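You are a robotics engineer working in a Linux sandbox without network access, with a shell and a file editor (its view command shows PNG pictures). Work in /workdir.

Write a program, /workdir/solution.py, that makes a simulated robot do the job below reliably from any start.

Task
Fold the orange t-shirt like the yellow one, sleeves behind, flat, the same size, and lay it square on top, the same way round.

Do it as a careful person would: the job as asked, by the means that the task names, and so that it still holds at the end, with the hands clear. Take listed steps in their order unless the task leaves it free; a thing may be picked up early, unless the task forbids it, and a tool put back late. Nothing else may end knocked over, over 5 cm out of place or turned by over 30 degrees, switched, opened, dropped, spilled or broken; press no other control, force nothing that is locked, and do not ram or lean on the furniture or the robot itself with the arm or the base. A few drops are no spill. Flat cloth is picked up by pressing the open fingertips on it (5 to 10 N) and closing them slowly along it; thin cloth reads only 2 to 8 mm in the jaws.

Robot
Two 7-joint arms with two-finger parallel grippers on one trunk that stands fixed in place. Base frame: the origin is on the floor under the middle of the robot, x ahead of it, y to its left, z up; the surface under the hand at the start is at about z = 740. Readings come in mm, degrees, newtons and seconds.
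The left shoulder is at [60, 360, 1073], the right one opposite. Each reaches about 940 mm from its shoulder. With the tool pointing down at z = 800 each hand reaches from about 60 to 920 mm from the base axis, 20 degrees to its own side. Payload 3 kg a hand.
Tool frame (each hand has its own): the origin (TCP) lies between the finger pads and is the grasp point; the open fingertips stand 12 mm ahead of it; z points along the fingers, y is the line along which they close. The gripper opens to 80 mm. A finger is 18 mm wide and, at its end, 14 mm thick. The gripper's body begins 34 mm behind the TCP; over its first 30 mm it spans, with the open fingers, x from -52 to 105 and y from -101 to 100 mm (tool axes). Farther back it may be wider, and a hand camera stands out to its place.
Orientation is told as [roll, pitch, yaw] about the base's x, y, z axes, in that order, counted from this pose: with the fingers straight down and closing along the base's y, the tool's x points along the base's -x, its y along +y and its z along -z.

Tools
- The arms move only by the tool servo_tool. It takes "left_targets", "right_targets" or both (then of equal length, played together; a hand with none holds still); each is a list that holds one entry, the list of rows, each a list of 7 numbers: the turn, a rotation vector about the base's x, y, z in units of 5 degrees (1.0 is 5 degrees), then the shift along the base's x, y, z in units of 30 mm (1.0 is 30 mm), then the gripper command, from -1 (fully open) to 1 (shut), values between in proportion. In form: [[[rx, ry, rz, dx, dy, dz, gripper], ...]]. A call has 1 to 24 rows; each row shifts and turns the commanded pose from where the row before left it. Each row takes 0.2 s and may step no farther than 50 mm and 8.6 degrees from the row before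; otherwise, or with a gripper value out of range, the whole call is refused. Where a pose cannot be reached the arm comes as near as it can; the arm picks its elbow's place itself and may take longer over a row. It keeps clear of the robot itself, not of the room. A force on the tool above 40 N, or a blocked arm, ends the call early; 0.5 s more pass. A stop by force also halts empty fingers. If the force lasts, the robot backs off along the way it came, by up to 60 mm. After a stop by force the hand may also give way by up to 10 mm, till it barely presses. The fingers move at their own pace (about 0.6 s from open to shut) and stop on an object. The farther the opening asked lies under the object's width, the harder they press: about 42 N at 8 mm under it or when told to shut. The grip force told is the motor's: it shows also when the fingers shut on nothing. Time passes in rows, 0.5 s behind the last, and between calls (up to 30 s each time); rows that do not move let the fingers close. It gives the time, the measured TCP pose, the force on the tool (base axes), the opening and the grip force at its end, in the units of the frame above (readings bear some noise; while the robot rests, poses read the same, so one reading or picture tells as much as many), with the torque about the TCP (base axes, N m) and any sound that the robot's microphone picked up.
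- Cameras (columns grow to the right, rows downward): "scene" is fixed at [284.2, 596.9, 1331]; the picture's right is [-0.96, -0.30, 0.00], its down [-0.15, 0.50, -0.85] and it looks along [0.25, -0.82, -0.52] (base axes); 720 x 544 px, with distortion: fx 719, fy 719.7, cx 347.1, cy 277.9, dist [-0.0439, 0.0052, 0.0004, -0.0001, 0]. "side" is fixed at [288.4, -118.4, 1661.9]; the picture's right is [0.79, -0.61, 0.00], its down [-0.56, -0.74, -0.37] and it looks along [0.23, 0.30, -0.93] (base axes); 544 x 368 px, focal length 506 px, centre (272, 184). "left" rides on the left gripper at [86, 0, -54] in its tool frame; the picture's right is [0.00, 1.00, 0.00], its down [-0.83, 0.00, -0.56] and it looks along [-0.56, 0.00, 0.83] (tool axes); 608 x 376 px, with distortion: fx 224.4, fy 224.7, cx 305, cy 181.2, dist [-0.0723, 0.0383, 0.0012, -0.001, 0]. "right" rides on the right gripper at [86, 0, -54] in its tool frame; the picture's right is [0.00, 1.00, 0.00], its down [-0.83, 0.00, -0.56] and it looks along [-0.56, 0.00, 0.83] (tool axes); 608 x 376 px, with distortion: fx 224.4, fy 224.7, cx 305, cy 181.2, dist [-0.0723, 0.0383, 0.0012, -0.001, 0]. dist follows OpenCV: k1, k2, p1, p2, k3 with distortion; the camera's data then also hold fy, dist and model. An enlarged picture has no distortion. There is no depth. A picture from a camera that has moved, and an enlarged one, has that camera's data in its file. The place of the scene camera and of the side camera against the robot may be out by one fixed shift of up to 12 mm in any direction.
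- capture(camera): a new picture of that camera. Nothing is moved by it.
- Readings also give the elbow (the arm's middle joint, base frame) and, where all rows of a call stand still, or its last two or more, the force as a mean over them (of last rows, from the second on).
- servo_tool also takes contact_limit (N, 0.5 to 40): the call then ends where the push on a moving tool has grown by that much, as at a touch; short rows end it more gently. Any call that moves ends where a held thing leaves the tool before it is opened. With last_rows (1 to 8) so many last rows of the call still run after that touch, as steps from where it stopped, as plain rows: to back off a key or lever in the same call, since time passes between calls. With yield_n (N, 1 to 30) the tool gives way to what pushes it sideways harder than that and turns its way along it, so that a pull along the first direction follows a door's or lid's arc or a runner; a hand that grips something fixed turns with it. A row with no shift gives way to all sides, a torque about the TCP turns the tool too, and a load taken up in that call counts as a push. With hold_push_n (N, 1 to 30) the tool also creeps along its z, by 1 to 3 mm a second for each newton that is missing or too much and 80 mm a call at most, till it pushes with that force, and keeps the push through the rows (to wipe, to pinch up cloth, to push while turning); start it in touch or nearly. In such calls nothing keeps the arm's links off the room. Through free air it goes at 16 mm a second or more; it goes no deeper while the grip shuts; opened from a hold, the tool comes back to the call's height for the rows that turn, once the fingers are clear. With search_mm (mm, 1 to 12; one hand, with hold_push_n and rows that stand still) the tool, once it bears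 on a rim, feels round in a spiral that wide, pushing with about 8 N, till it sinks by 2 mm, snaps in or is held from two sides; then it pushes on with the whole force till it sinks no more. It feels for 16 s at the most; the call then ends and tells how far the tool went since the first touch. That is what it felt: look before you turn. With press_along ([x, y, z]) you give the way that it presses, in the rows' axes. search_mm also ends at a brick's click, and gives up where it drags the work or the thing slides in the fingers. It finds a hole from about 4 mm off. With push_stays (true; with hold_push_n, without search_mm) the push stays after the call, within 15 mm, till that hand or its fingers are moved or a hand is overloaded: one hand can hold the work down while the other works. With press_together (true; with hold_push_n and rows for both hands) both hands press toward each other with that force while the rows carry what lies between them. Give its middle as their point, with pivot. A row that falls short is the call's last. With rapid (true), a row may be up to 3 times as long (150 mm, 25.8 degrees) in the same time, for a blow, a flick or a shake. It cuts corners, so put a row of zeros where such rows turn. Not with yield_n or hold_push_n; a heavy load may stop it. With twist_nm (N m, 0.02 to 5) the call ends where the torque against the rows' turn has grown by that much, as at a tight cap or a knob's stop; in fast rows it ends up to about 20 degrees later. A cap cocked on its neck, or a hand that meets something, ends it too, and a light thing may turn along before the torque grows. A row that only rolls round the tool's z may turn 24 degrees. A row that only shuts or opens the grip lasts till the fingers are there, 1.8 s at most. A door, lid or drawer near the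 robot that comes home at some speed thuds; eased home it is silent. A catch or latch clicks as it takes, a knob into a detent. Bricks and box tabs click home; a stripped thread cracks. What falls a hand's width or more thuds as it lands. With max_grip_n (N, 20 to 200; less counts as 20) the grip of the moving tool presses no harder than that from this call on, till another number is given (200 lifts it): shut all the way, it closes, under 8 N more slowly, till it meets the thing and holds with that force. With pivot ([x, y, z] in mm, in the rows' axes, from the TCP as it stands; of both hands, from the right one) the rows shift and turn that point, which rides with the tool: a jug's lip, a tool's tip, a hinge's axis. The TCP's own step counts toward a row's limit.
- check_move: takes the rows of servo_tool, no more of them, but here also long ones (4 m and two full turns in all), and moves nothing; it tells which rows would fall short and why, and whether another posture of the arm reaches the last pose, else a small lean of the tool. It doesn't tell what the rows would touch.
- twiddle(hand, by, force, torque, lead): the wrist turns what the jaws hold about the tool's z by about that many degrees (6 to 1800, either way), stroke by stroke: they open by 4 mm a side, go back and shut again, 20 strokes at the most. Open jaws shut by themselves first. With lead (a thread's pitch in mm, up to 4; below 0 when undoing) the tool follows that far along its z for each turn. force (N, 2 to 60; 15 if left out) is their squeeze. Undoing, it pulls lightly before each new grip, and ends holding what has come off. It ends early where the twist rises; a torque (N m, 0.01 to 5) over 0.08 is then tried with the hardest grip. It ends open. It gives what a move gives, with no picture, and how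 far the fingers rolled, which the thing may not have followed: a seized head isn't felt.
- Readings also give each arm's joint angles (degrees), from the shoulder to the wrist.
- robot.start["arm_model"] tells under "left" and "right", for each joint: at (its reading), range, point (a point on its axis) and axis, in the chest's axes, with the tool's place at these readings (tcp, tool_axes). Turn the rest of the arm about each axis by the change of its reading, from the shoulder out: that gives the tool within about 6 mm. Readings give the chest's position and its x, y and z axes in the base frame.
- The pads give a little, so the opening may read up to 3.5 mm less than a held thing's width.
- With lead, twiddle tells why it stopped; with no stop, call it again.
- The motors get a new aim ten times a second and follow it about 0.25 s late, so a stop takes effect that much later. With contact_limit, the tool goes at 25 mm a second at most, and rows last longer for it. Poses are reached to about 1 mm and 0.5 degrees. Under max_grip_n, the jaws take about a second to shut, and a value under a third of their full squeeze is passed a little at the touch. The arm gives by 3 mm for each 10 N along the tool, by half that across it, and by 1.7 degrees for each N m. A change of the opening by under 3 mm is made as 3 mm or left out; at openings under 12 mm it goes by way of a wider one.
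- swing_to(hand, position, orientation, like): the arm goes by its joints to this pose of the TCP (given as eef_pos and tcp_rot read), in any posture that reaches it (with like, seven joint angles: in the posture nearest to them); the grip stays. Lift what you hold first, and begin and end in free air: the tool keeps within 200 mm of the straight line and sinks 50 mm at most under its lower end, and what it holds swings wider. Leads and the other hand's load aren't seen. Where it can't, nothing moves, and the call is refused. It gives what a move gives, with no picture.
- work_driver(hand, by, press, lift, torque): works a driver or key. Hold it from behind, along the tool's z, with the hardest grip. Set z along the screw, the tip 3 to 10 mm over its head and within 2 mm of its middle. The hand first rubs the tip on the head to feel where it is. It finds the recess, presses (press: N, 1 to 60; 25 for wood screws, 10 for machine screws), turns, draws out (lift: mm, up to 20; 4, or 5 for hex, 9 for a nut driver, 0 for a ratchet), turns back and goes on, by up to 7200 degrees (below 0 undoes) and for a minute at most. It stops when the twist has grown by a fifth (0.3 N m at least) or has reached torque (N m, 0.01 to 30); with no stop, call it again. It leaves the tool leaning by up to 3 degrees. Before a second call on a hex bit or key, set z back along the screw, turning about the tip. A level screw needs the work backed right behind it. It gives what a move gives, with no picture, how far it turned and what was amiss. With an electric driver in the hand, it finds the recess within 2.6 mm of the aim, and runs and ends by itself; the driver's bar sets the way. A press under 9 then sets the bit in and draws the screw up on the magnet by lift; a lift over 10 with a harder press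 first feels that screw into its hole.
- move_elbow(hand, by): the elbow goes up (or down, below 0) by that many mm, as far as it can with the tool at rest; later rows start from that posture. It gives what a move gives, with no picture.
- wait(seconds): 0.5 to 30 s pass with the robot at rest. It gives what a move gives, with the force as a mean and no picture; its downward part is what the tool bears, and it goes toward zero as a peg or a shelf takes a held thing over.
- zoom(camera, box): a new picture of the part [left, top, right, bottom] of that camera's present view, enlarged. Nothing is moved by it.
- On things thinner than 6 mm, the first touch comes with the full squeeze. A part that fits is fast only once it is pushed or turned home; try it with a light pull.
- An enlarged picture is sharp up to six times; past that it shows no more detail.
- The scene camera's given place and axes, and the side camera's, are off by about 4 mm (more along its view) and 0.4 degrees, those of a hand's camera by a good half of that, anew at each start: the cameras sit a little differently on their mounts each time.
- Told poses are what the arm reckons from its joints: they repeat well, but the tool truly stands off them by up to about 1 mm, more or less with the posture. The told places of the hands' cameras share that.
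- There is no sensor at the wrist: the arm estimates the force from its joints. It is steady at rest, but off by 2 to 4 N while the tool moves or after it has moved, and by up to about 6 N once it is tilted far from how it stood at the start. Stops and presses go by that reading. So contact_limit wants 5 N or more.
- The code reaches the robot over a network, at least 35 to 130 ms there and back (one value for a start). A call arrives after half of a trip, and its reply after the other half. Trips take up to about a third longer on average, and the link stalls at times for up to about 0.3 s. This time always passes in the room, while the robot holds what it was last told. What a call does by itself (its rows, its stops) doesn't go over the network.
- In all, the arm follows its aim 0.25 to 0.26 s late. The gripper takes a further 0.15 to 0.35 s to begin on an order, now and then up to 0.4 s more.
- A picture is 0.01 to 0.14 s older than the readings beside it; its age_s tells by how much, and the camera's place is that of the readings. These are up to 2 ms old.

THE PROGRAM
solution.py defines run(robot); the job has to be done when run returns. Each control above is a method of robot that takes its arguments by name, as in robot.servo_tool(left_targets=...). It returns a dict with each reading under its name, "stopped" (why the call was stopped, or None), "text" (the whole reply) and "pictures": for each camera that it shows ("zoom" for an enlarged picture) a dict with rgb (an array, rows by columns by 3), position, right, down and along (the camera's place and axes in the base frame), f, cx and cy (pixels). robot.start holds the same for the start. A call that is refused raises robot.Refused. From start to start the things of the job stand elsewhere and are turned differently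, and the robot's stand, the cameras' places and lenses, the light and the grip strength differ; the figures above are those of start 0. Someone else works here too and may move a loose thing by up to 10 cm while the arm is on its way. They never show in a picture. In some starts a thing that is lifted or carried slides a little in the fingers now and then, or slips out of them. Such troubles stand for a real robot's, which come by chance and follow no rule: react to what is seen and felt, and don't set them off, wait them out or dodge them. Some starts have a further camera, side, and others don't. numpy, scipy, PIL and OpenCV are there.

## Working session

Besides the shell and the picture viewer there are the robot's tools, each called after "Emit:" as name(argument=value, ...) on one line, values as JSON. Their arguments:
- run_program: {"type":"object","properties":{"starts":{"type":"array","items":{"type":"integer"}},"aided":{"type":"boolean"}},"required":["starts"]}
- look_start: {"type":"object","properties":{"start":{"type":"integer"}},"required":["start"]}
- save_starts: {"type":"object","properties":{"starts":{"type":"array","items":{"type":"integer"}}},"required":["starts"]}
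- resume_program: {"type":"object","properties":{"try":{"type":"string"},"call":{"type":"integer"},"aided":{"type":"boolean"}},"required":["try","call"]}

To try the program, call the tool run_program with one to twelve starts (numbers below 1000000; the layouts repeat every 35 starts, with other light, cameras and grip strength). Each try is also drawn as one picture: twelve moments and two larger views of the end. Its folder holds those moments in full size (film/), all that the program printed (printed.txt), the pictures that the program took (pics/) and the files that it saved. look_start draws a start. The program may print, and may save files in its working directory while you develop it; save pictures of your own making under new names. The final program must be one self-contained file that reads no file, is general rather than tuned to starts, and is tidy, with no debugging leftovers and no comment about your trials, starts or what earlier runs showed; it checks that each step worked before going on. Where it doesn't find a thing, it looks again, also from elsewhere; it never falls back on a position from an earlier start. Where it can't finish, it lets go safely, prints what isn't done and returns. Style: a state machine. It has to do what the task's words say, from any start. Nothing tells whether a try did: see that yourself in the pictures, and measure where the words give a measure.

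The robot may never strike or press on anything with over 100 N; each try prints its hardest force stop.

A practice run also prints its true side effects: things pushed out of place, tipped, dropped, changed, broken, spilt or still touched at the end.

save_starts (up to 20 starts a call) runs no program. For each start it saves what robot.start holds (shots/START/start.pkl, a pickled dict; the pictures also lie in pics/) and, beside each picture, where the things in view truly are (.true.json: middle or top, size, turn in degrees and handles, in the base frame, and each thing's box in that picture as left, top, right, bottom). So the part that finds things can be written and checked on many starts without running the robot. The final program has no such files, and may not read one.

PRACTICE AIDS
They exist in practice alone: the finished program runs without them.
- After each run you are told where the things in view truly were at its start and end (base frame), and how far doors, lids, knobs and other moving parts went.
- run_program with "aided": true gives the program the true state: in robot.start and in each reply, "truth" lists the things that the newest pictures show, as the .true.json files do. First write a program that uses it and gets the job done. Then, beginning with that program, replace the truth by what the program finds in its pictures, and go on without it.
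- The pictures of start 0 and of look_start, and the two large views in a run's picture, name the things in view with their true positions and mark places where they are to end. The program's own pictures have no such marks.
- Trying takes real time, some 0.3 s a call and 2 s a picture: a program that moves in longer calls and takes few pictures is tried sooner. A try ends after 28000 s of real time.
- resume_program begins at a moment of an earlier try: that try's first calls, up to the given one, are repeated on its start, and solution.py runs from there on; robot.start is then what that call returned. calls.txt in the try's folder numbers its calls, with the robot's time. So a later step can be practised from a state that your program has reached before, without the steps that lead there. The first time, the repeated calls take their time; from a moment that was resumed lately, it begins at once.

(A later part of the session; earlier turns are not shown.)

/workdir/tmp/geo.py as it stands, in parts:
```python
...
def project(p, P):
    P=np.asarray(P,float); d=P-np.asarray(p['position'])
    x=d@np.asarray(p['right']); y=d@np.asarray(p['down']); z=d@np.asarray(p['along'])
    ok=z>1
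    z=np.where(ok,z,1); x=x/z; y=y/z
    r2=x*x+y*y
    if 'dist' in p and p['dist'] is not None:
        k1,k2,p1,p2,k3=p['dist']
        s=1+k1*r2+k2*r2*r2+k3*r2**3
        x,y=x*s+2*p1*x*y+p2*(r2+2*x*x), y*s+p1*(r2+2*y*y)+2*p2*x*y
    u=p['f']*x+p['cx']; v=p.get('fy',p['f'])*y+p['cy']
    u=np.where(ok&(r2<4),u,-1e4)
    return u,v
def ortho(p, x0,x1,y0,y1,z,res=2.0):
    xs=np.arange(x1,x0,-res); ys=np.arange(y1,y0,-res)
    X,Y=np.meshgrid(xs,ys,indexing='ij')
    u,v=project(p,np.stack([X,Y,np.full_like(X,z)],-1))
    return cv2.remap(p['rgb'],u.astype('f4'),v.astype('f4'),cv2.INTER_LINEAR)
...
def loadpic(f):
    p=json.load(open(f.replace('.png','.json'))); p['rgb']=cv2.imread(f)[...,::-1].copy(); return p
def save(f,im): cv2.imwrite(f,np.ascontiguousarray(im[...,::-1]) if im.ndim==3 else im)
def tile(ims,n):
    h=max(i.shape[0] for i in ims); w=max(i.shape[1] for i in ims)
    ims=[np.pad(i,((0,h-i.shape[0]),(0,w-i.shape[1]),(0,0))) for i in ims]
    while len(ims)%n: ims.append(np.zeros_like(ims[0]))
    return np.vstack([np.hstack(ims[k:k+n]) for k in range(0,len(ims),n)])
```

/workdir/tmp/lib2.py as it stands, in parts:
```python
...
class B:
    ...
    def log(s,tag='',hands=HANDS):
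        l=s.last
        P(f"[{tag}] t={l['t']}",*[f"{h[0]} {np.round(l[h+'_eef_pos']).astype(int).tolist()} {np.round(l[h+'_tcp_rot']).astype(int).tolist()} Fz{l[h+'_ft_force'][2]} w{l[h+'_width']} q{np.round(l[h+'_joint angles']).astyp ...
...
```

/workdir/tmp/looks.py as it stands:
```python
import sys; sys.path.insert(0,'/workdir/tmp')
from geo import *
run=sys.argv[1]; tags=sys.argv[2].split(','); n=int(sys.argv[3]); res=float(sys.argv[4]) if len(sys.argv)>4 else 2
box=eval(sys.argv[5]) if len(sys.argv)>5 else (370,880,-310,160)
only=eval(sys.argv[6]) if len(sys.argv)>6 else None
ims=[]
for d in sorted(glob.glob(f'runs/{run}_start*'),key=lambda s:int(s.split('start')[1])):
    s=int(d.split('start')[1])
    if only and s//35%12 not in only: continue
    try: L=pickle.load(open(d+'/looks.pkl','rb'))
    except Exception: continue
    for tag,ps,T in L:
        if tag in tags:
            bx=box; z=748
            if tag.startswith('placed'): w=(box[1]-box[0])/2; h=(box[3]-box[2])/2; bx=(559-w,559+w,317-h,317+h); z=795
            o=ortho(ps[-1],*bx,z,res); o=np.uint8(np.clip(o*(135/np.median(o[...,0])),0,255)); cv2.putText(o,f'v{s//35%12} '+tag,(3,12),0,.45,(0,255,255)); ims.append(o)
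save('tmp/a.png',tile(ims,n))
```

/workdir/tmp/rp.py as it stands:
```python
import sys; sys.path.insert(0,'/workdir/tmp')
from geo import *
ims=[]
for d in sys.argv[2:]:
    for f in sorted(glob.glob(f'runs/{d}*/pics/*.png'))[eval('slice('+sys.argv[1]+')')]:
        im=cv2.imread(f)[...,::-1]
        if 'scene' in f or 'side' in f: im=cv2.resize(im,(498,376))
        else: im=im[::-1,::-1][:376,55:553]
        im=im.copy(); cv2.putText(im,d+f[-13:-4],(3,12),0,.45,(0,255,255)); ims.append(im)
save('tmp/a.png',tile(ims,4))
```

View /workdir/start0/pics/000_scene.png

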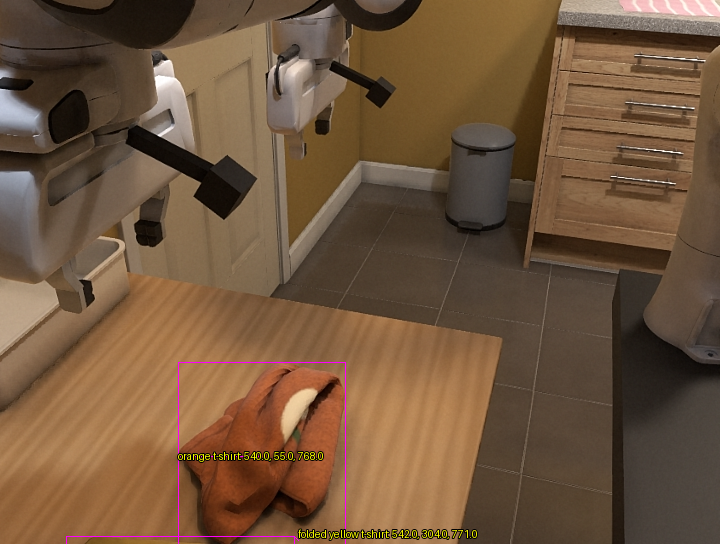

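View /workdir/tmp/a.png

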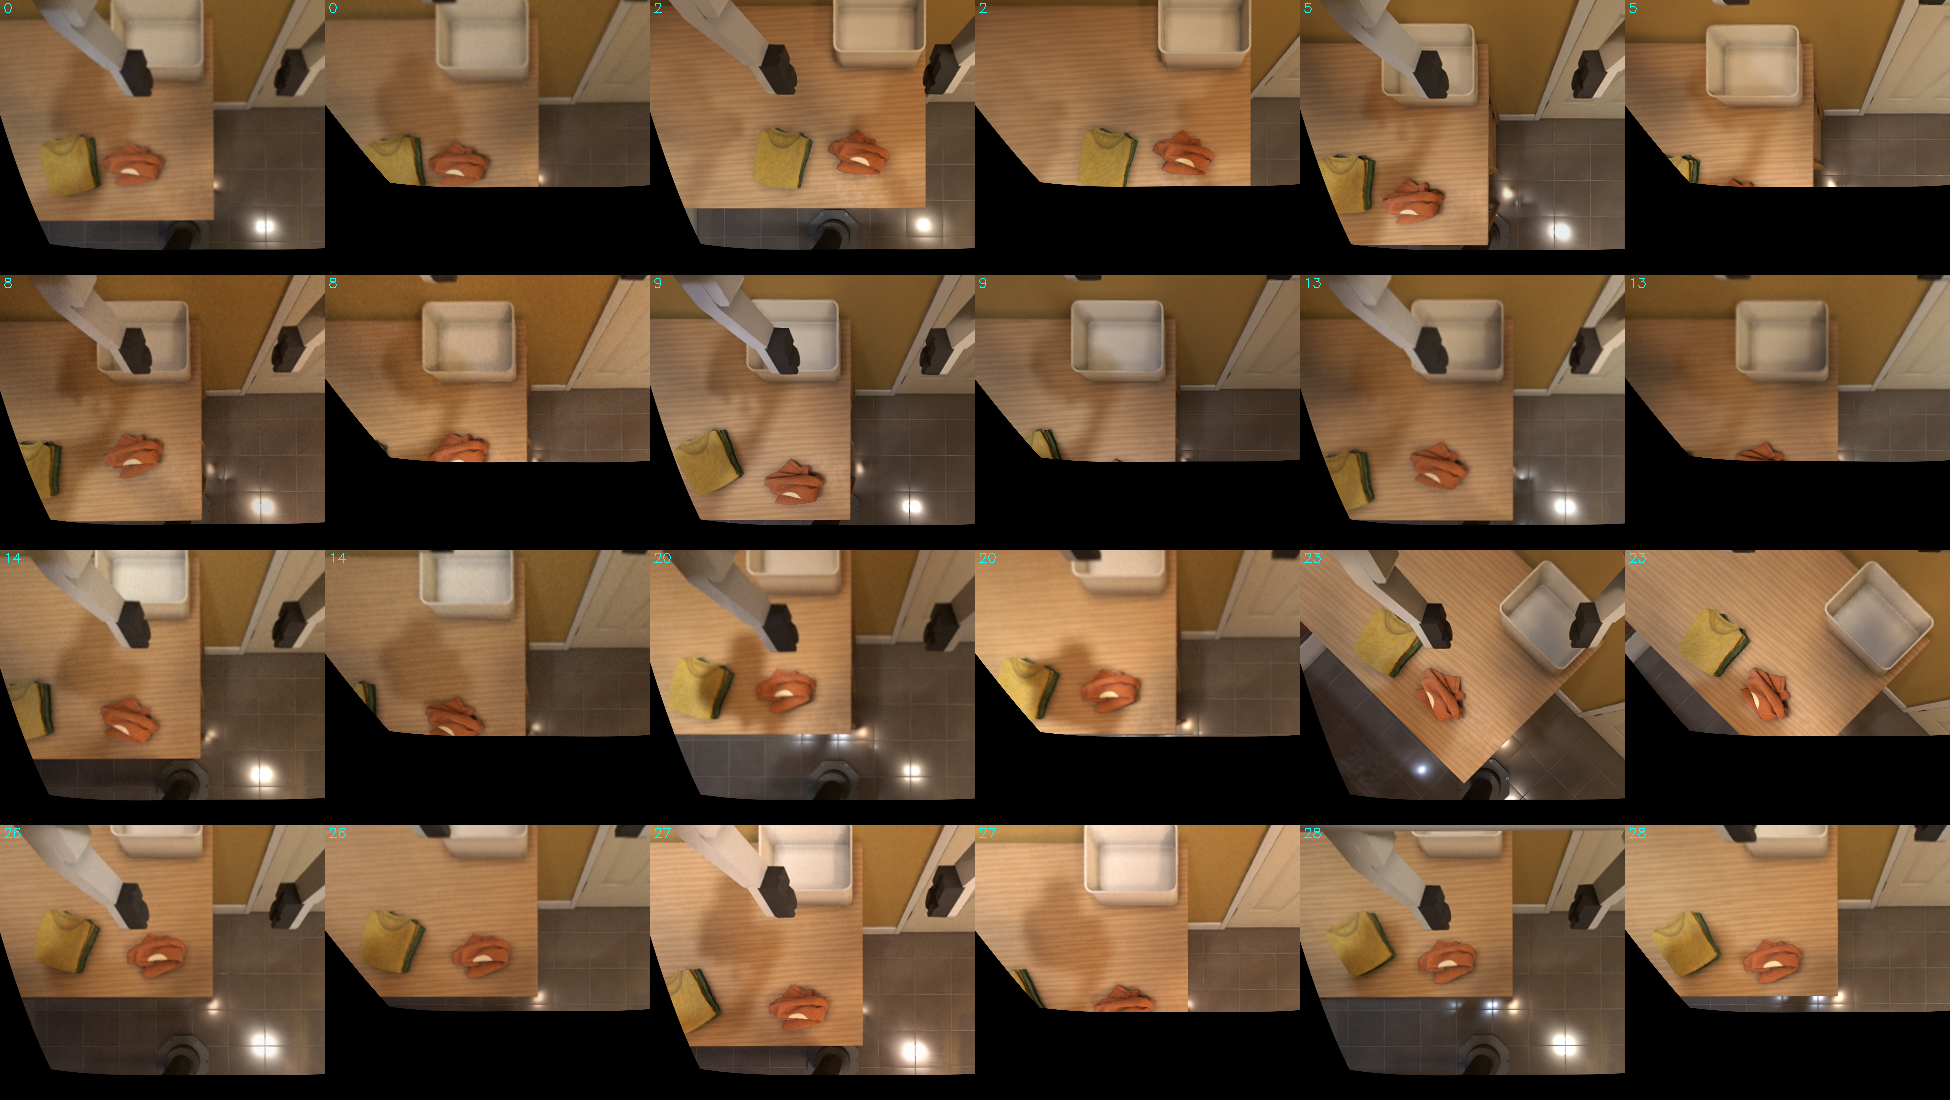

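```bash
cd /workdir; python tmp/looks.py 011 D,F1,side1,side2 8 2.6 "(330,950,-380,240)" "[6,7,8,9,10,11]"; cp tmp/a.png tmp/b.png; python tmp/rp.py '0,None' 014
```

```text
(no output)
```

View /workdir/tmp/b.png

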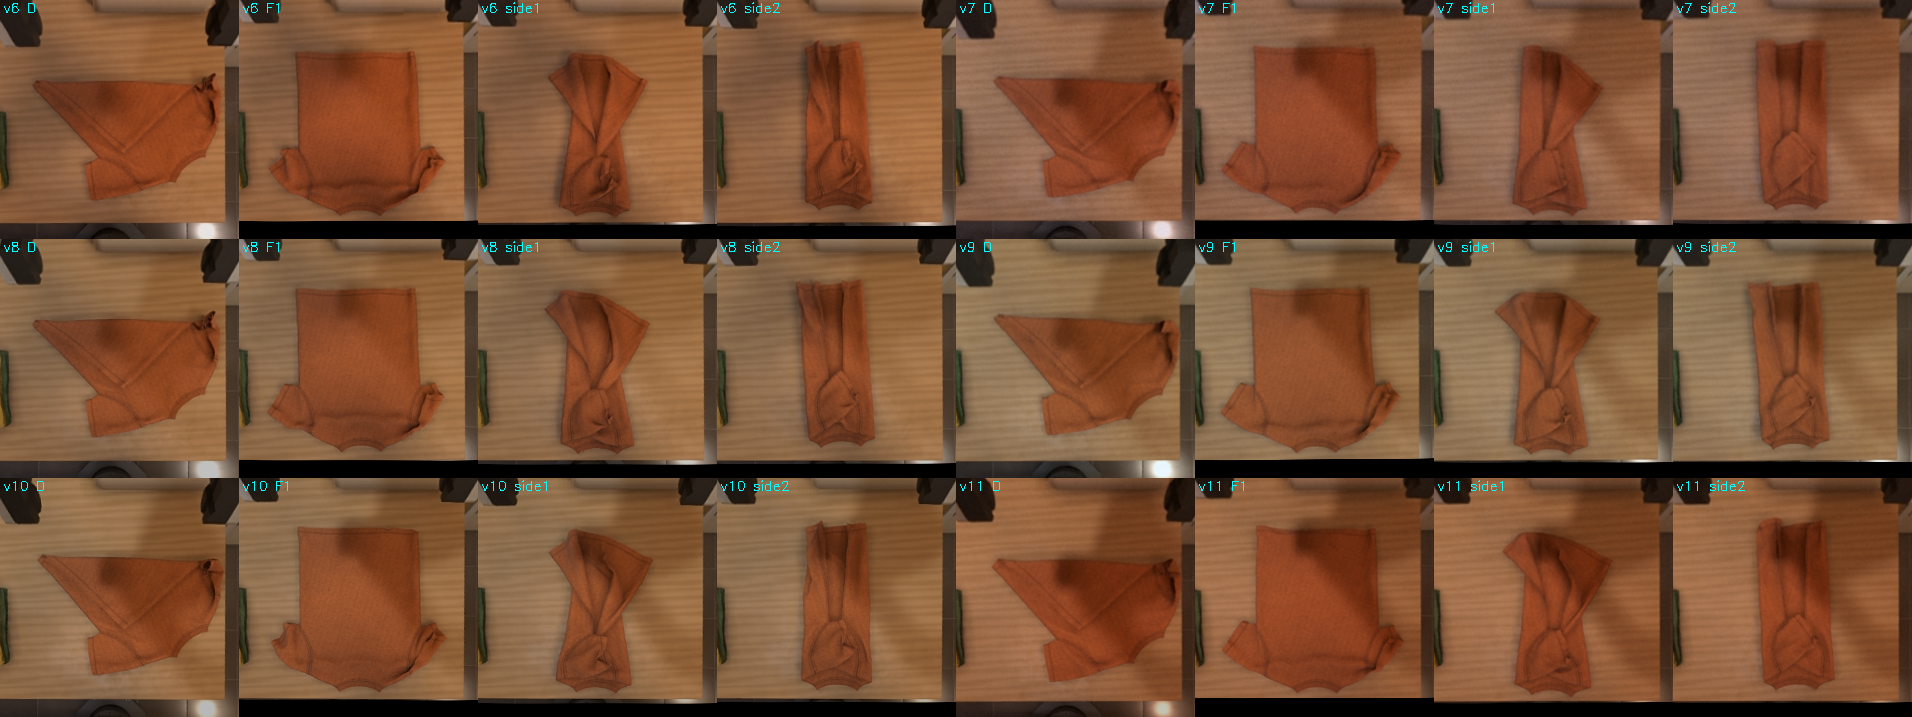

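View /workdir/tmp/a.png

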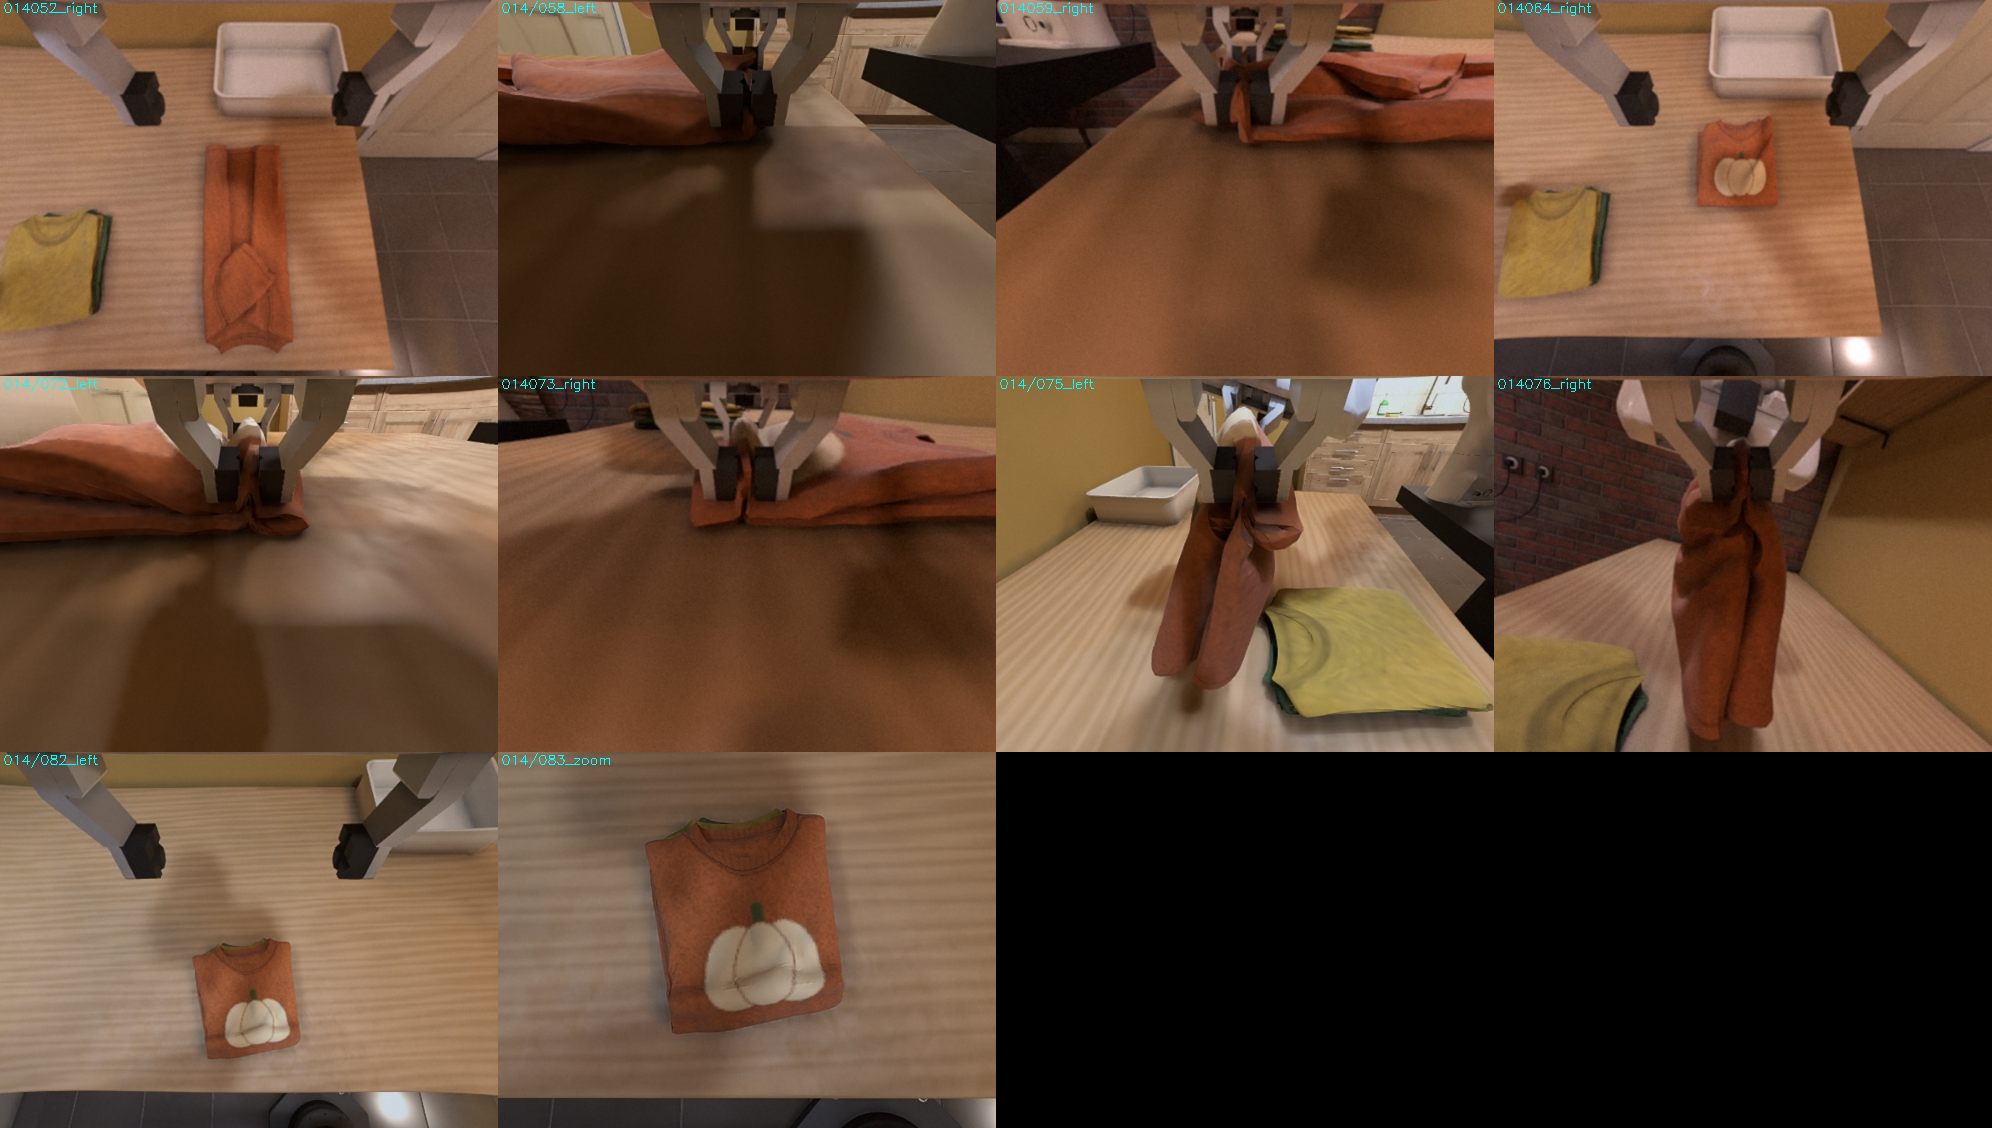

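```bash
cd /workdir; python tmp/rp.py '0,2' 011_start4 011_start39 011_start74 011_start109 011_start214 011_start249 ; grep -h -E "lift|gripped" runs/011_start{4,39,249}/log.txt | cut -c1-220
```

```text
[lift] t=12.3 l [520, 160, 1010] [0, -50, -90] Fz0.8 w80.0 q[36, -4, -25, 139, 63, 55, -122] r [520, -121, 1390] [0, 0, 90] Fz-0.8 w6.7 q[11, 4, 17, 66, -1, 111, -62]
[gripped] t=18.3 l [554, -103, 946] [0, -70, -90] Fz-1.1 w2.5 q[46, 27, -14, 114, 106, 58, -137] r [520, -120, 1390] [0, 0, 90] Fz-0.6 w6.7 q[11, 4, 18, 66, -1, 111, -62]
[lift] t=15.9 l [520, 160, 1010] [0, -50, -90] Fz-1.6 w80.0 q[39, -4, -28, 139, 63, 54, -122] r [521, -120, 1389] [0, 0, 90] Fz-1.3 w6.2 q[11, 4, 17, 66, -1, 111, -62]
[gripped] t=20.9 l [556, -104, 947] [0, -70, -90] Fz-2.2 w2.5 q[48, 27, -16, 114, 106, 59, -136] r [521, -120, 1390] [0, 0, 90] Fz-1.2 w6.2 q[11, 4, 17, 66, -1, 111, -62]
[lift] t=11.8 l [520, 160, 1010] [0, -50, -90] Fz-2.7 w80.0 q[50, -5, -39, 139, 62, 54, -122] r [520, -120, 1389] [0, 0, 90] Fz-1.2 w6.1 q[9, 3, 20, 66, -1, 110, -62]
[gripped] t=16.5 l [558, -107, 945] [0, -70, -90] Fz-2.0 w2.5 q[59, 30, -28, 113, 110, 63, -135] r [520, -120, 1389] [0, 0, 90] Fz-0.7 w6.1 q[9, 3, 20, 66, -1, 110, -61]
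```

View /workdir/tmp/a.png

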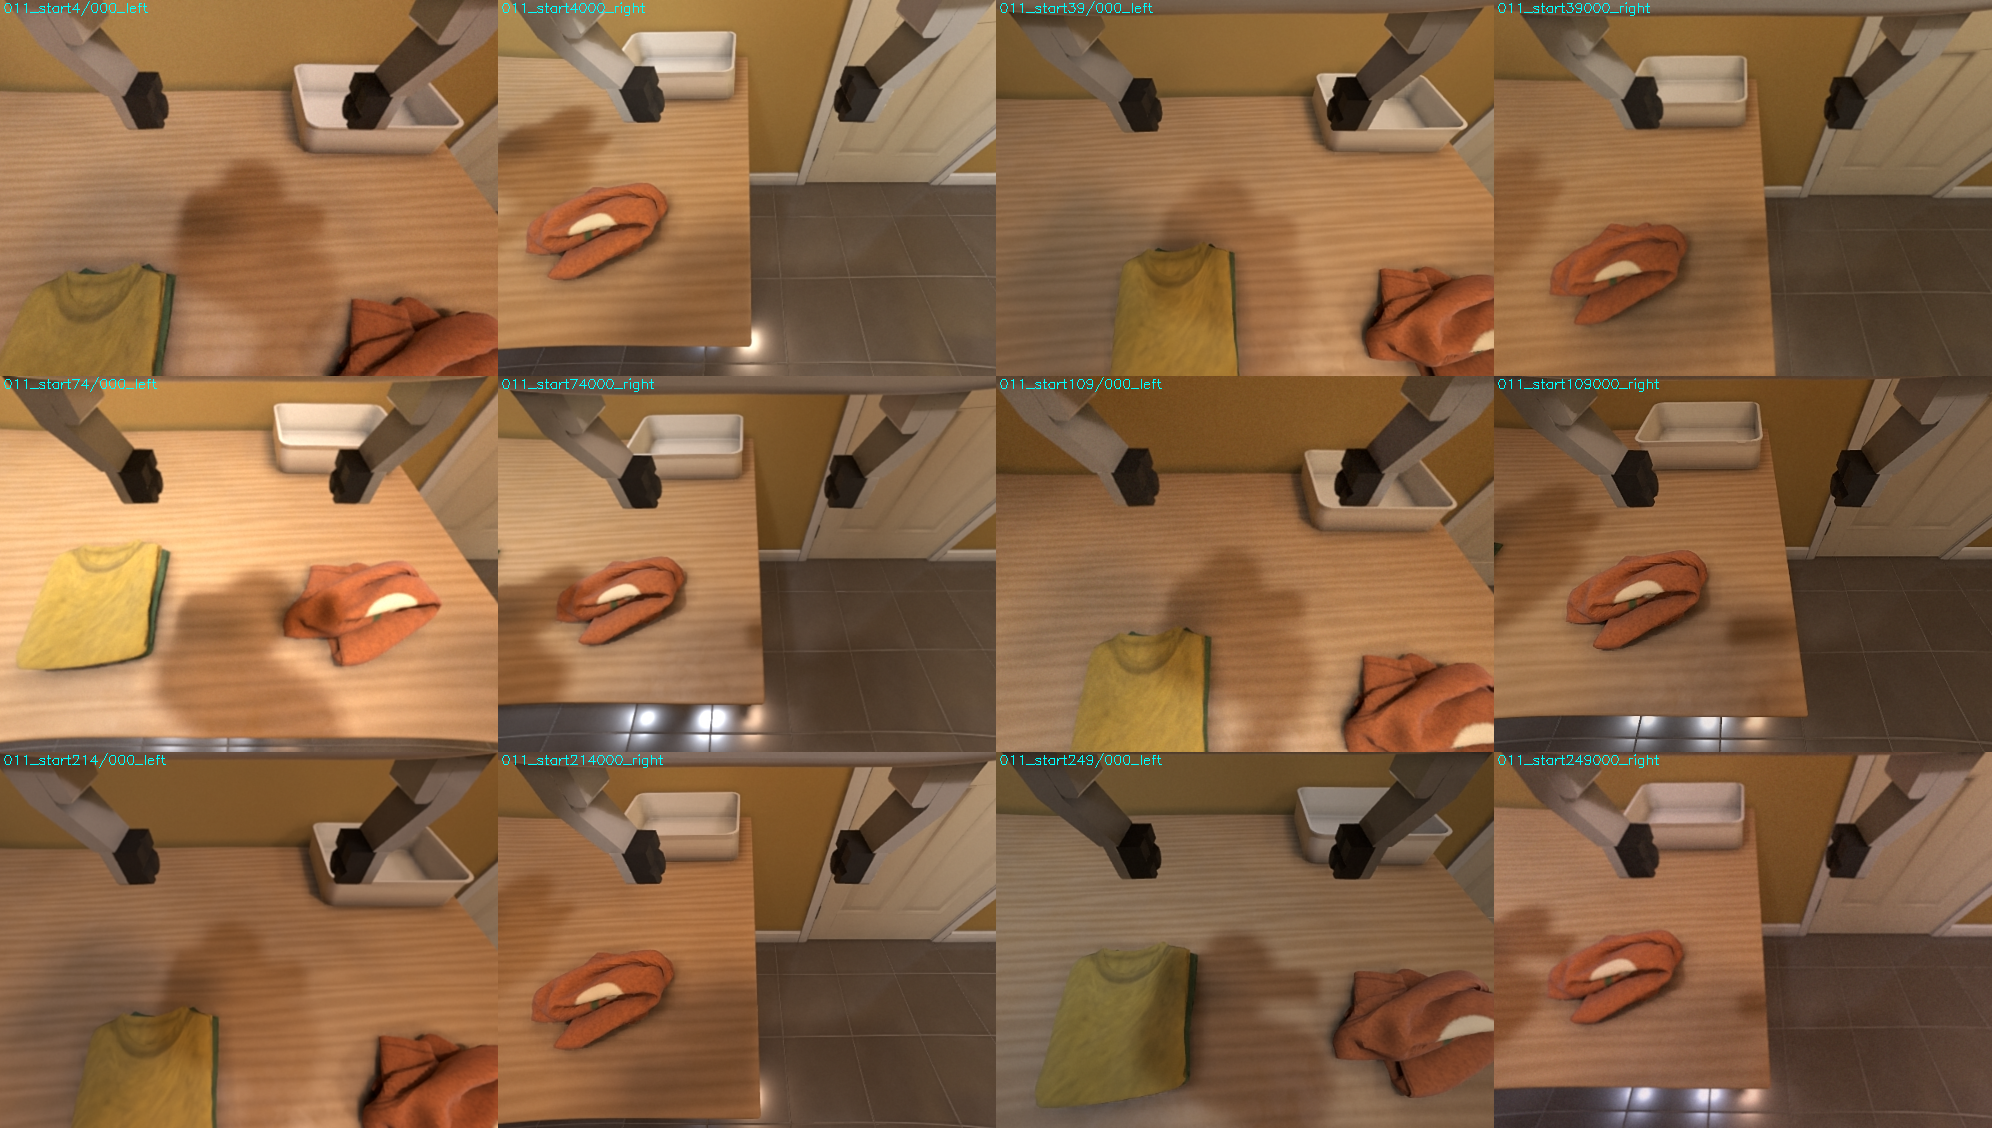

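```bash
cd /workdir; cat > tmp/h1.py <<'E'
import sys; sys.path.insert(0,'/workdir/tmp')
from geo import *
ims=[]
for d in ['011_start4','011_start74','011_start109','011_start249']:
    fs=[f for f in sorted(glob.glob(f'runs/{d}/pics/*left.png')) if '000_' not in f][:2]
    for f in fs:
        im=cv2.imread(f)[::-1,::-1,::-1][:,100:508].copy(); ims.append(im)
save('tmp/a.png',tile(ims,4))
E
python tmp/h1.py
```

```text
(no output)
```

View /workdir/tmp/a.png

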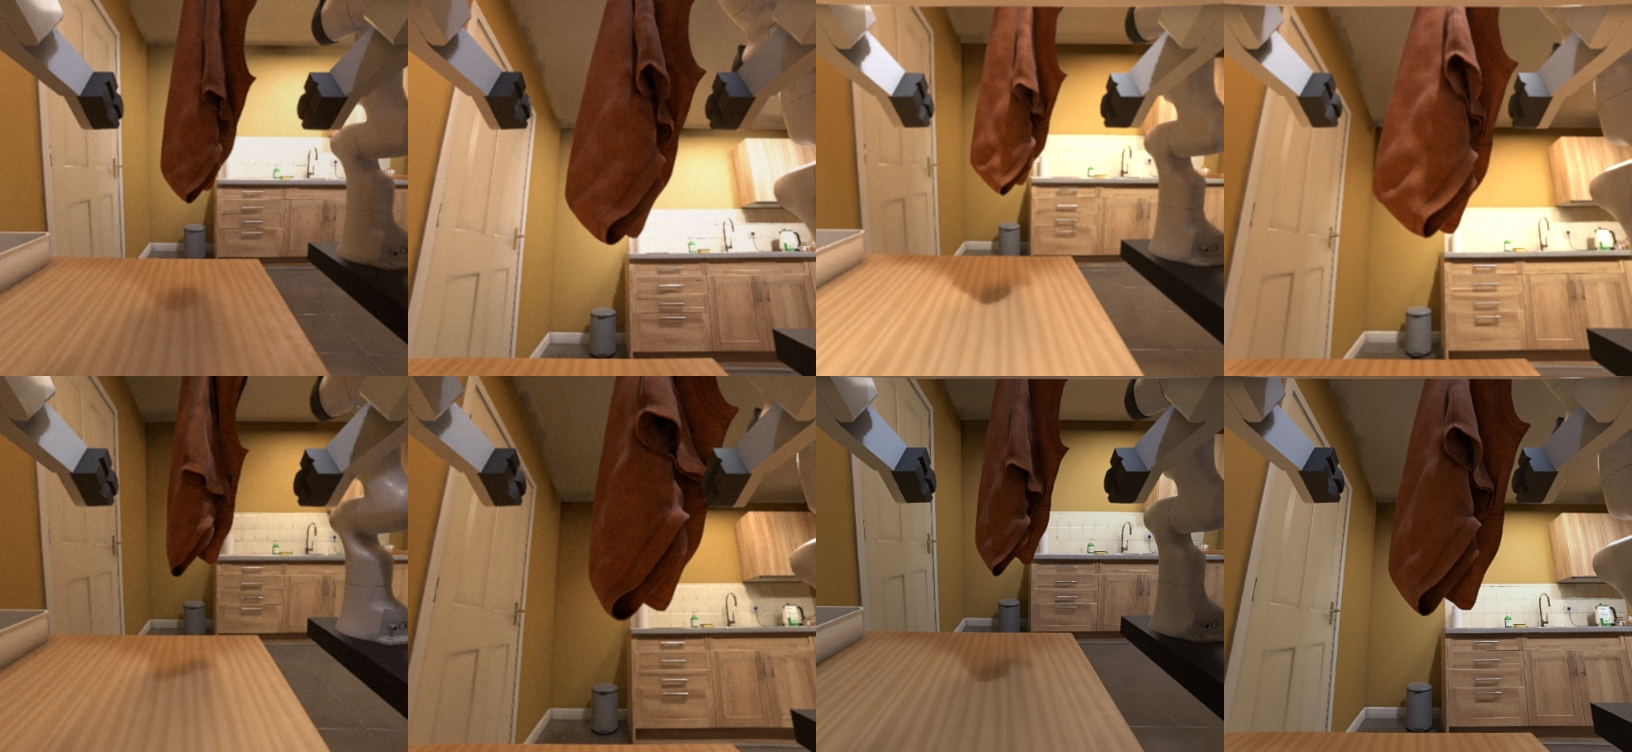

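```bash
cd /workdir; cat > tmp/c2.py <<'E'
import sys; sys.path.insert(0,'/workdir/tmp')
from geo import *
ims=[]
def cues(p):
    f=np.log(cv2.GaussianBlur(p['rgb'].astype('f4'),(0,0),0.8)+4); r,g,b=f.transpose(2,0,1)
    return r-g+.6*(b-g), r-b
ps=[]
for s in (0,5,8,9,20,23):
    S=pickle.load(open(f'runs/015_start{s}/survey.pkl','rb')); ps.append(S['s'][1])
ps.append(loadpic('runs/014_start249/pics/076_right.png')); ps.append(loadpic(sorted(glob.glob('runs/011_start109/pics/*left.png'))[2]))
for p in ps:
    a,w=cues(p)
    H,_,_=np.histogram2d(a.ravel(),w.ravel(),[150,200],[[-.6,.9],[0,2]])
    h=cv2.resize(np.uint8(np.clip(np.log1p(H)*35,0,255))[::-1],(300,188),interpolation=cv2.INTER_NEAREST); h=np.dstack([h]*3)
    for y in (0,.3,.6,-.3): cv2.line(h,(0,int((.9-y)/1.5*188)),(8,int((.9-y)/1.5*188)),(255,0,0))
    for x in (.5,1,1.5): cv2.line(h,(int(x*150),0),(int(x*150),8),(255,0,0))
    f=lambda i:cv2.resize(np.ascontiguousarray(i[::-1,::-1]),(304,188))
    ims+=[f(p['rgb']),f(cv2.applyColorMap(np.uint8(np.clip((w)*140,0,255)),cv2.COLORMAP_JET)[...,::-1]),h]
save('tmp/a.png',tile(ims,6))
E
python tmp/c2.py
```

```text
(no output)
```

View /workdir/tmp/a.png

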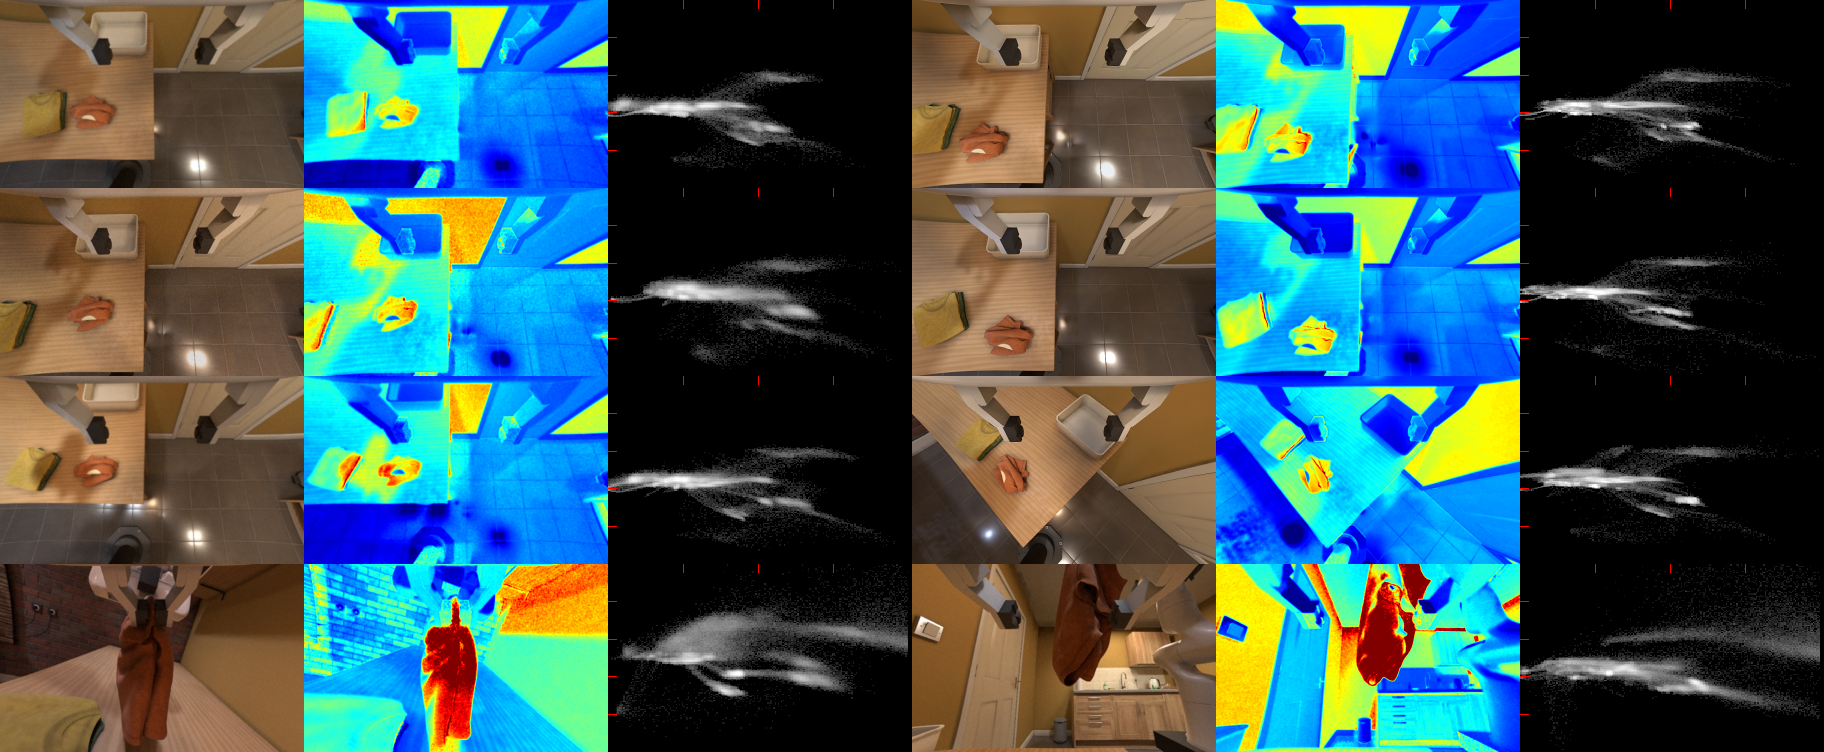

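```bash
mkdir -p /workdir/src; cd /workdir; cat > src/a_base.py <<'E'
"""Fold the orange t-shirt like the yellow one and lay it on the pile.

The shirt is hung up by a sleeve and the opposite hem corner, which shakes it out, and is
laid down. It is then taken by the shoulders and drawn flat, face down. Sleeves and sides
are folded onto its back, the collar end is turned over onto the hem, and both hands carry
the packet to the pile. The hand cameras check the outcome of every step.

Lengths are in mm, angles in degrees, forces in N.
"""
import re

import cv2
import numpy as np
from scipy import ndimage, optimize
from scipy.spatial.transform import Rotation

HANDS = ("left", "right")
SIDE = {"left": 1, "right": -1}
OTHER = {"left": "right", "right": "left"}
HAND_AT = {1: "left", -1: "right"}
TABLE = 740.0

# The flat shirt as (u, d): u across from its middle, d from the collar tips to the hem.
LENGTH = 430.0
HALF_WIDTH = 160.0
SHOULDER = (132.0, 38.0)
YOKE = [(195, 187), (247, 105), SHOULDER, (52, 0), (30, 13), (0, 18),
        (-30, 13), (-52, 0), (-115, 30)]
DIAGONAL = 450.0


# ---------------------------------------------------------------- geometry

def vec(*values):
    return np.array(values, float)


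def unit(v):
    return np.asarray(v, float) / np.linalg.norm(v)


def rot(roll=0.0, pitch=0.0, yaw=0.0):
    return Rotation.from_euler("xyz", [roll, pitch, yaw], degrees=True)


def heading_of(v):
    return float(np.degrees(np.arctan2(v[1], v[0])))


def direction(heading):
    return vec(np.cos(np.radians(heading)), np.sin(np.radians(heading)))


def wrap(angle, about=0.0, period=360.0):
    return (angle - about + period / 2) % period - period / 2 + about


class Frame:
    """Axes on the table: d runs along the heading and u to the left of it."""

    def __init__(self, origin, heading):
        self.origin = np.array(origin[:2], float)
        self.heading = float(heading)
        self.axes = np.array([direction(heading + 90), direction(heading)])

    def world(self, ud):
        return self.origin + np.asarray(ud, float) @ self.axes

    def local(self, xy):
        return (np.asarray(xy, float)[..., :2] - self.origin) @ self.axes.T

    def at(self, u, d, z):
        return vec(*self.world((u, d)), z)

    def moved(self, u=0.0, d=0.0, turn=0.0):
        return Frame(self.world((u, d)), self.heading + turn)


class Grid:
    """A level raster of points in the base frame."""

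    def __init__(self, low, high, step):
        self.low, self.step = vec(*low), step
        ranges = [np.arange(a, b, step) for a, b in zip(low, high)]
        self.xy = np.stack(np.meshgrid(*ranges, indexing="ij"), -1).astype(float)

    @classmethod
    def around(cls, centre, radius, step=2.0):
        return cls(vec(*centre[:2]) - radius, vec(*centre[:2]) + radius, step)

    def points(self, z):
        return np.dstack([self.xy, np.full(self.xy.shape[:2], z)])

    def read(self, field, xy):
        index = np.moveaxis((np.asarray(xy, float) - self.low) / self.step, -1, 0)
        values = ndimage.map_coordinates(field, index.reshape(2, -1), order=1, mode="nearest")
        return values.reshape(index.shape[1:])

    def depth(self, mask):
        """Signed distance to the mask's outline, positive inside."""
        inside, outside = (cv2.distanceTransform(np.uint8(m), cv2.DIST_L2, 5)
                           for m in (mask, ~mask))
        return np.clip(np.where(mask, inside - 0.5, 0.5 - outside), -1e3, 1e3) * self.step

    def area(self, mask):
        return np.count_nonzero(mask) * self.step ** 2


def opened(mask, size):
    kernel = cv2.getStructuringElement(cv2.MORPH_ELLIPSE, (size, size))
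    return cv2.morphologyEx(np.uint8(mask), cv2.MORPH_OPEN, kernel) > 0


def grown(mask, size):
    kernel = cv2.getStructuringElement(cv2.MORPH_ELLIPSE, (size, size))
    return cv2.dilate(np.uint8(mask), kernel) > 0


def largest(mask):
    labels, count = ndimage.label(mask)
    if count == 0:
        return mask
    return labels == 1 + np.argmax(np.bincount(labels.ravel())[1:])


def hull(mask):
    filled = np.zeros(mask.shape, np.uint8)
    if mask.any():
        cv2.fillConvexPoly(filled, cv2.convexHull(cv2.findNonZero(np.uint8(mask))), 1)
    return filled > 0


def box_of(points, heading):
    """The tightest rectangle: a frame at its middle, near the heading; width; length."""
    angle = cv2.minAreaRect(np.float32(points))[2]
    frame = Frame(points[0], wrap(angle, heading, 90))
    local = frame.local(points)
    low, high = local.min(0), local.max(0)
    return frame.moved(*(low + high) / 2), *(high - low)


def trace(corners, spacing=12.0):
    """Points along an outline that has the cloth on its right, with outward normals."""
    points, normals = [], []
    for a, b in zip(np.array(corners[:-1], float), np.array(corners[1:], float)):
        count = max(1, round(np.linalg.norm(b - a) / spacing))
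        along = unit(b - a)
        points += [a + (b - a) * (k + 0.5) / count for k in range(count)]
        normals += [(-along[1], along[0])] * count
    return np.array(points), np.array(normals)


def fit_outline(grid, depth, outline, frame):
    """Slides and turns the frame till the outline lies on the mask's edge."""
    def misfit(change):
        return grid.read(depth, frame.moved(*change).world(outline))

    best = optimize.least_squares(misfit, np.zeros(3), loss="cauchy", f_scale=4.0,
                                  x_scale=(1, 1, 0.3), diff_step=None)
    return frame.moved(*best.x), np.abs(best.fun)
E
cat > src/b_vision.py <<'E'


# ---------------------------------------------------------------- vision

class View:
    """A hand camera's picture with two colour cues that shade hardly changes.

    red is 0 for wood and for grey things, high for orange and low for yellow and green;
    warm is higher for wood than for grey things, and highest for the dyed cloth.
    """

    def __init__(self, picture):
        self.picture = picture
        smooth = cv2.GaussianBlur(np.float32(picture["rgb"]), (0, 0), 0.8)
        r, g, b = np.log(smooth + 4).transpose(2, 0, 1)
        self.warm = r - b
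        self.red = r - g + 0.6 * (b - g)
        self.red -= np.median(self.red)

    def read(self, points):
        """Both cues at these points, and where neither fingers nor frame hide them."""
        pic = self.picture
        ray = np.asarray(points, float) - pic["position"]
        x, y, z = (ray @ np.asarray(pic[axis]) for axis in ("right", "down", "along"))
        ahead = z > 1
        x, y = x / np.where(ahead, z, 1), y / np.where(ahead, z, 1)
        r2 = x * x + y * y
        hidden = (y > 0.72) | ((y > 0.22) & (abs(x) > 0.27) & (abs(x) < 0.62 + y))
        k1, k2, p1, p2, k3 = pic.get("dist", (0, 0, 0, 0, 0))
        scale = 1 + r2 * (k1 + r2 * (k2 + r2 * k3))
        col = pic["cx"] + pic["f"] * (x * scale + 2 * p1 * x * y + p2 * (r2 + 2 * x * x))
        row = pic["cy"] + pic.get("fy", pic["f"]) * (
            y * scale + p1 * (r2 + 2 * y * y) + 2 * p2 * x * y)
        rows, cols = self.red.shape
        seen = (ahead & ~hidden & (r2 < 3) & (col > 1) & (col < cols - 2)
                & (row > 1) & (row < rows - 2))
        red, warm = (ndimage.map_coordinates(cue, [row, col], order=1, mode="nearest")
                     for cue in (self.red, self.warm))
        return red, warm, seen


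def is_orange(red):
    return red > 0.15


def is_yellow(red, warm, wood_warmth):
    return (red < -0.14) & (warm > wood_warmth)


class Cloth:
    """The orange shirt as it lies, seen from above."""

    def __init__(self, view, centre, z):
        self.grid = Grid.around(centre, 400)
        red, _, seen = view.read(self.grid.points(z))
        orange = largest(opened(is_orange(red) & seen, 3))
        self.mask = ndimage.binary_fill_holes(orange)
        self.print_area = self.grid.area(opened(hull(orange) & self.mask & ~orange, 7))
        self.area = self.grid.area(self.mask)
        self.points = self.grid.xy[self.mask]
        self.depth = self.grid.depth(self.mask)
        self.whole = not (grown(self.mask, 5) & ~ndimage.binary_erosion(seen)).any()

    def middle(self):
        return (self.points.min(0) + self.points.max(0)) / 2

    def find_yoke(self):
        """Frame of the collar, the side of the sleeve that lies free, and the misfit."""
        coarse = self.grid.xy[::4, ::4][self.depth[::4, ::4] > -30]
        origins = coarse[abs(self.grid.read(self.depth, coarse)) < 30]
        points, normals = trace(YOKE[::-1], 24)
        probes = np.vstack([points - 10 * normals, points + 10 * normals])
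        wanted = np.repeat([10.0, -10.0], len(points))
        found = []
        for side in (1, -1):
            scores = []
            for heading in range(0, 360, 4):
                places = origins[:, None] + Frame((0, 0), heading).world(probes * (side, 1))
                cost = np.minimum(abs(self.grid.read(self.depth, places) - wanted), 15).mean(1)
                scores.append((cost.min(), heading, origins[np.argmin(cost)]))
            _, heading, origin = min(scores, key=lambda score: score[0])
            outline = trace(YOKE, 8)[0] * (side, 1)
            frame, errors = fit_outline(self.grid, self.depth, outline, Frame(origin, heading))
            found.append((frame, side, np.minimum(errors, 15).mean()))
        return min(found, key=lambda fit: fit[2])
E
cat > tmp/t1.py <<'E'
import sys,time; sys.path.insert(0,'/workdir/tmp')
from geo import tile,save,ortho,glob,pickle
exec(open('src/a_base.py').read()+open('src/b_vision.py').read())
ims=[]
for d in sorted(glob.glob('runs/011_start*'))[:8]+sorted(glob.glob('runs/010_start*'))[:4]:
    for tag,ps,T in pickle.load(open(d+'/looks.pkl','rb')):
        if tag!='D': continue
        t=time.time(); c=Cloth(View(ps[-1]),(560,-75),746); f,s,e=c.find_yoke()
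        o=ortho(ps[-1],330,830,-380,240,746,2)
        px=lambda p:(int((240-p[1])/2),int((830-p[0])/2))
        for p in trace(YOKE,8)[0]*(s,1): cv2.circle(o,px(f.world(p)),1,(0,255,255))
        for k in (1,-1): cv2.circle(o,px(f.world((k*150,70))),4,(0,0,255))
        cv2.putText(o,f'{s} e{e:.1f} h{f.heading:.0f} pr{c.print_area:.0f} a{c.area:.0f} {c.whole}',(3,12),0,.45,(0,255,255)); ims.append(o)
        print(d,np.round(f.origin),round(f.heading),np.round(f.world((150,70))),np.round(f.world((-150,70))),round(time.time()-t,1))
save('tmp/a.png',tile(ims,6))
E
python tmp/t1.py; grep -h pinched runs/011_start249/log.txt | head -2 | cut -c1-200
```

```text
runs/011_start109 [597.   1.] 80 [462.  97.] [757.  43.] 0.4
runs/011_start144 [598.  -8.] 78 [467.  93.] [760.  29.] 0.4
runs/011_start179 [598.  -0.] 81 [461.  93.] [757.  45.] 0.4
runs/011_start214 [507.   1.] 102 [346.  40.] [640. 100.] 0.4
runs/011_start249 [518.  -3.] 100 [359.  41.] [655.  91.] 0.3
runs/011_start284 [519.  -0.] 104 [356.  32.] [648. 103.] 0.3
runs/011_start319 [528.   1.] 100 [368.  45.] [664.  96.] 0.3
runs/011_start354 [518.  -5.] 100 [358.  37.] [654.  90.] 0.3
runs/010_start109 [633.  -1.] 79 [499.  95.] [793.  39.] 0.4
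runs/010_start144 [632.  -6.] 79 [497.  90.] [792.  35.] 0.3
runs/010_start179 [634.   3.] 81 [498.  97.] [794.  48.] 0.3
runs/010_start214 [632.  -0.] 79 [499.  98.] [793.  39.] 0.4
[pinched] t=7.3 r [613, -48, 758] [0, 0, 0] Fz6.8 w6.3 q[19, 44, 10, 106, -13, 32, 38]
[pinched] t=36.7 l [469, -108, 755] [0, 0, -50] Fz11.1 w4.4 q[67, 44, -18, 108, 24, 32, -16] r [657, -328, 756] [0, 0, 131] Fz10.0 w3.1 q[-4, 39, 6, 114, -8, 27, -122]
```

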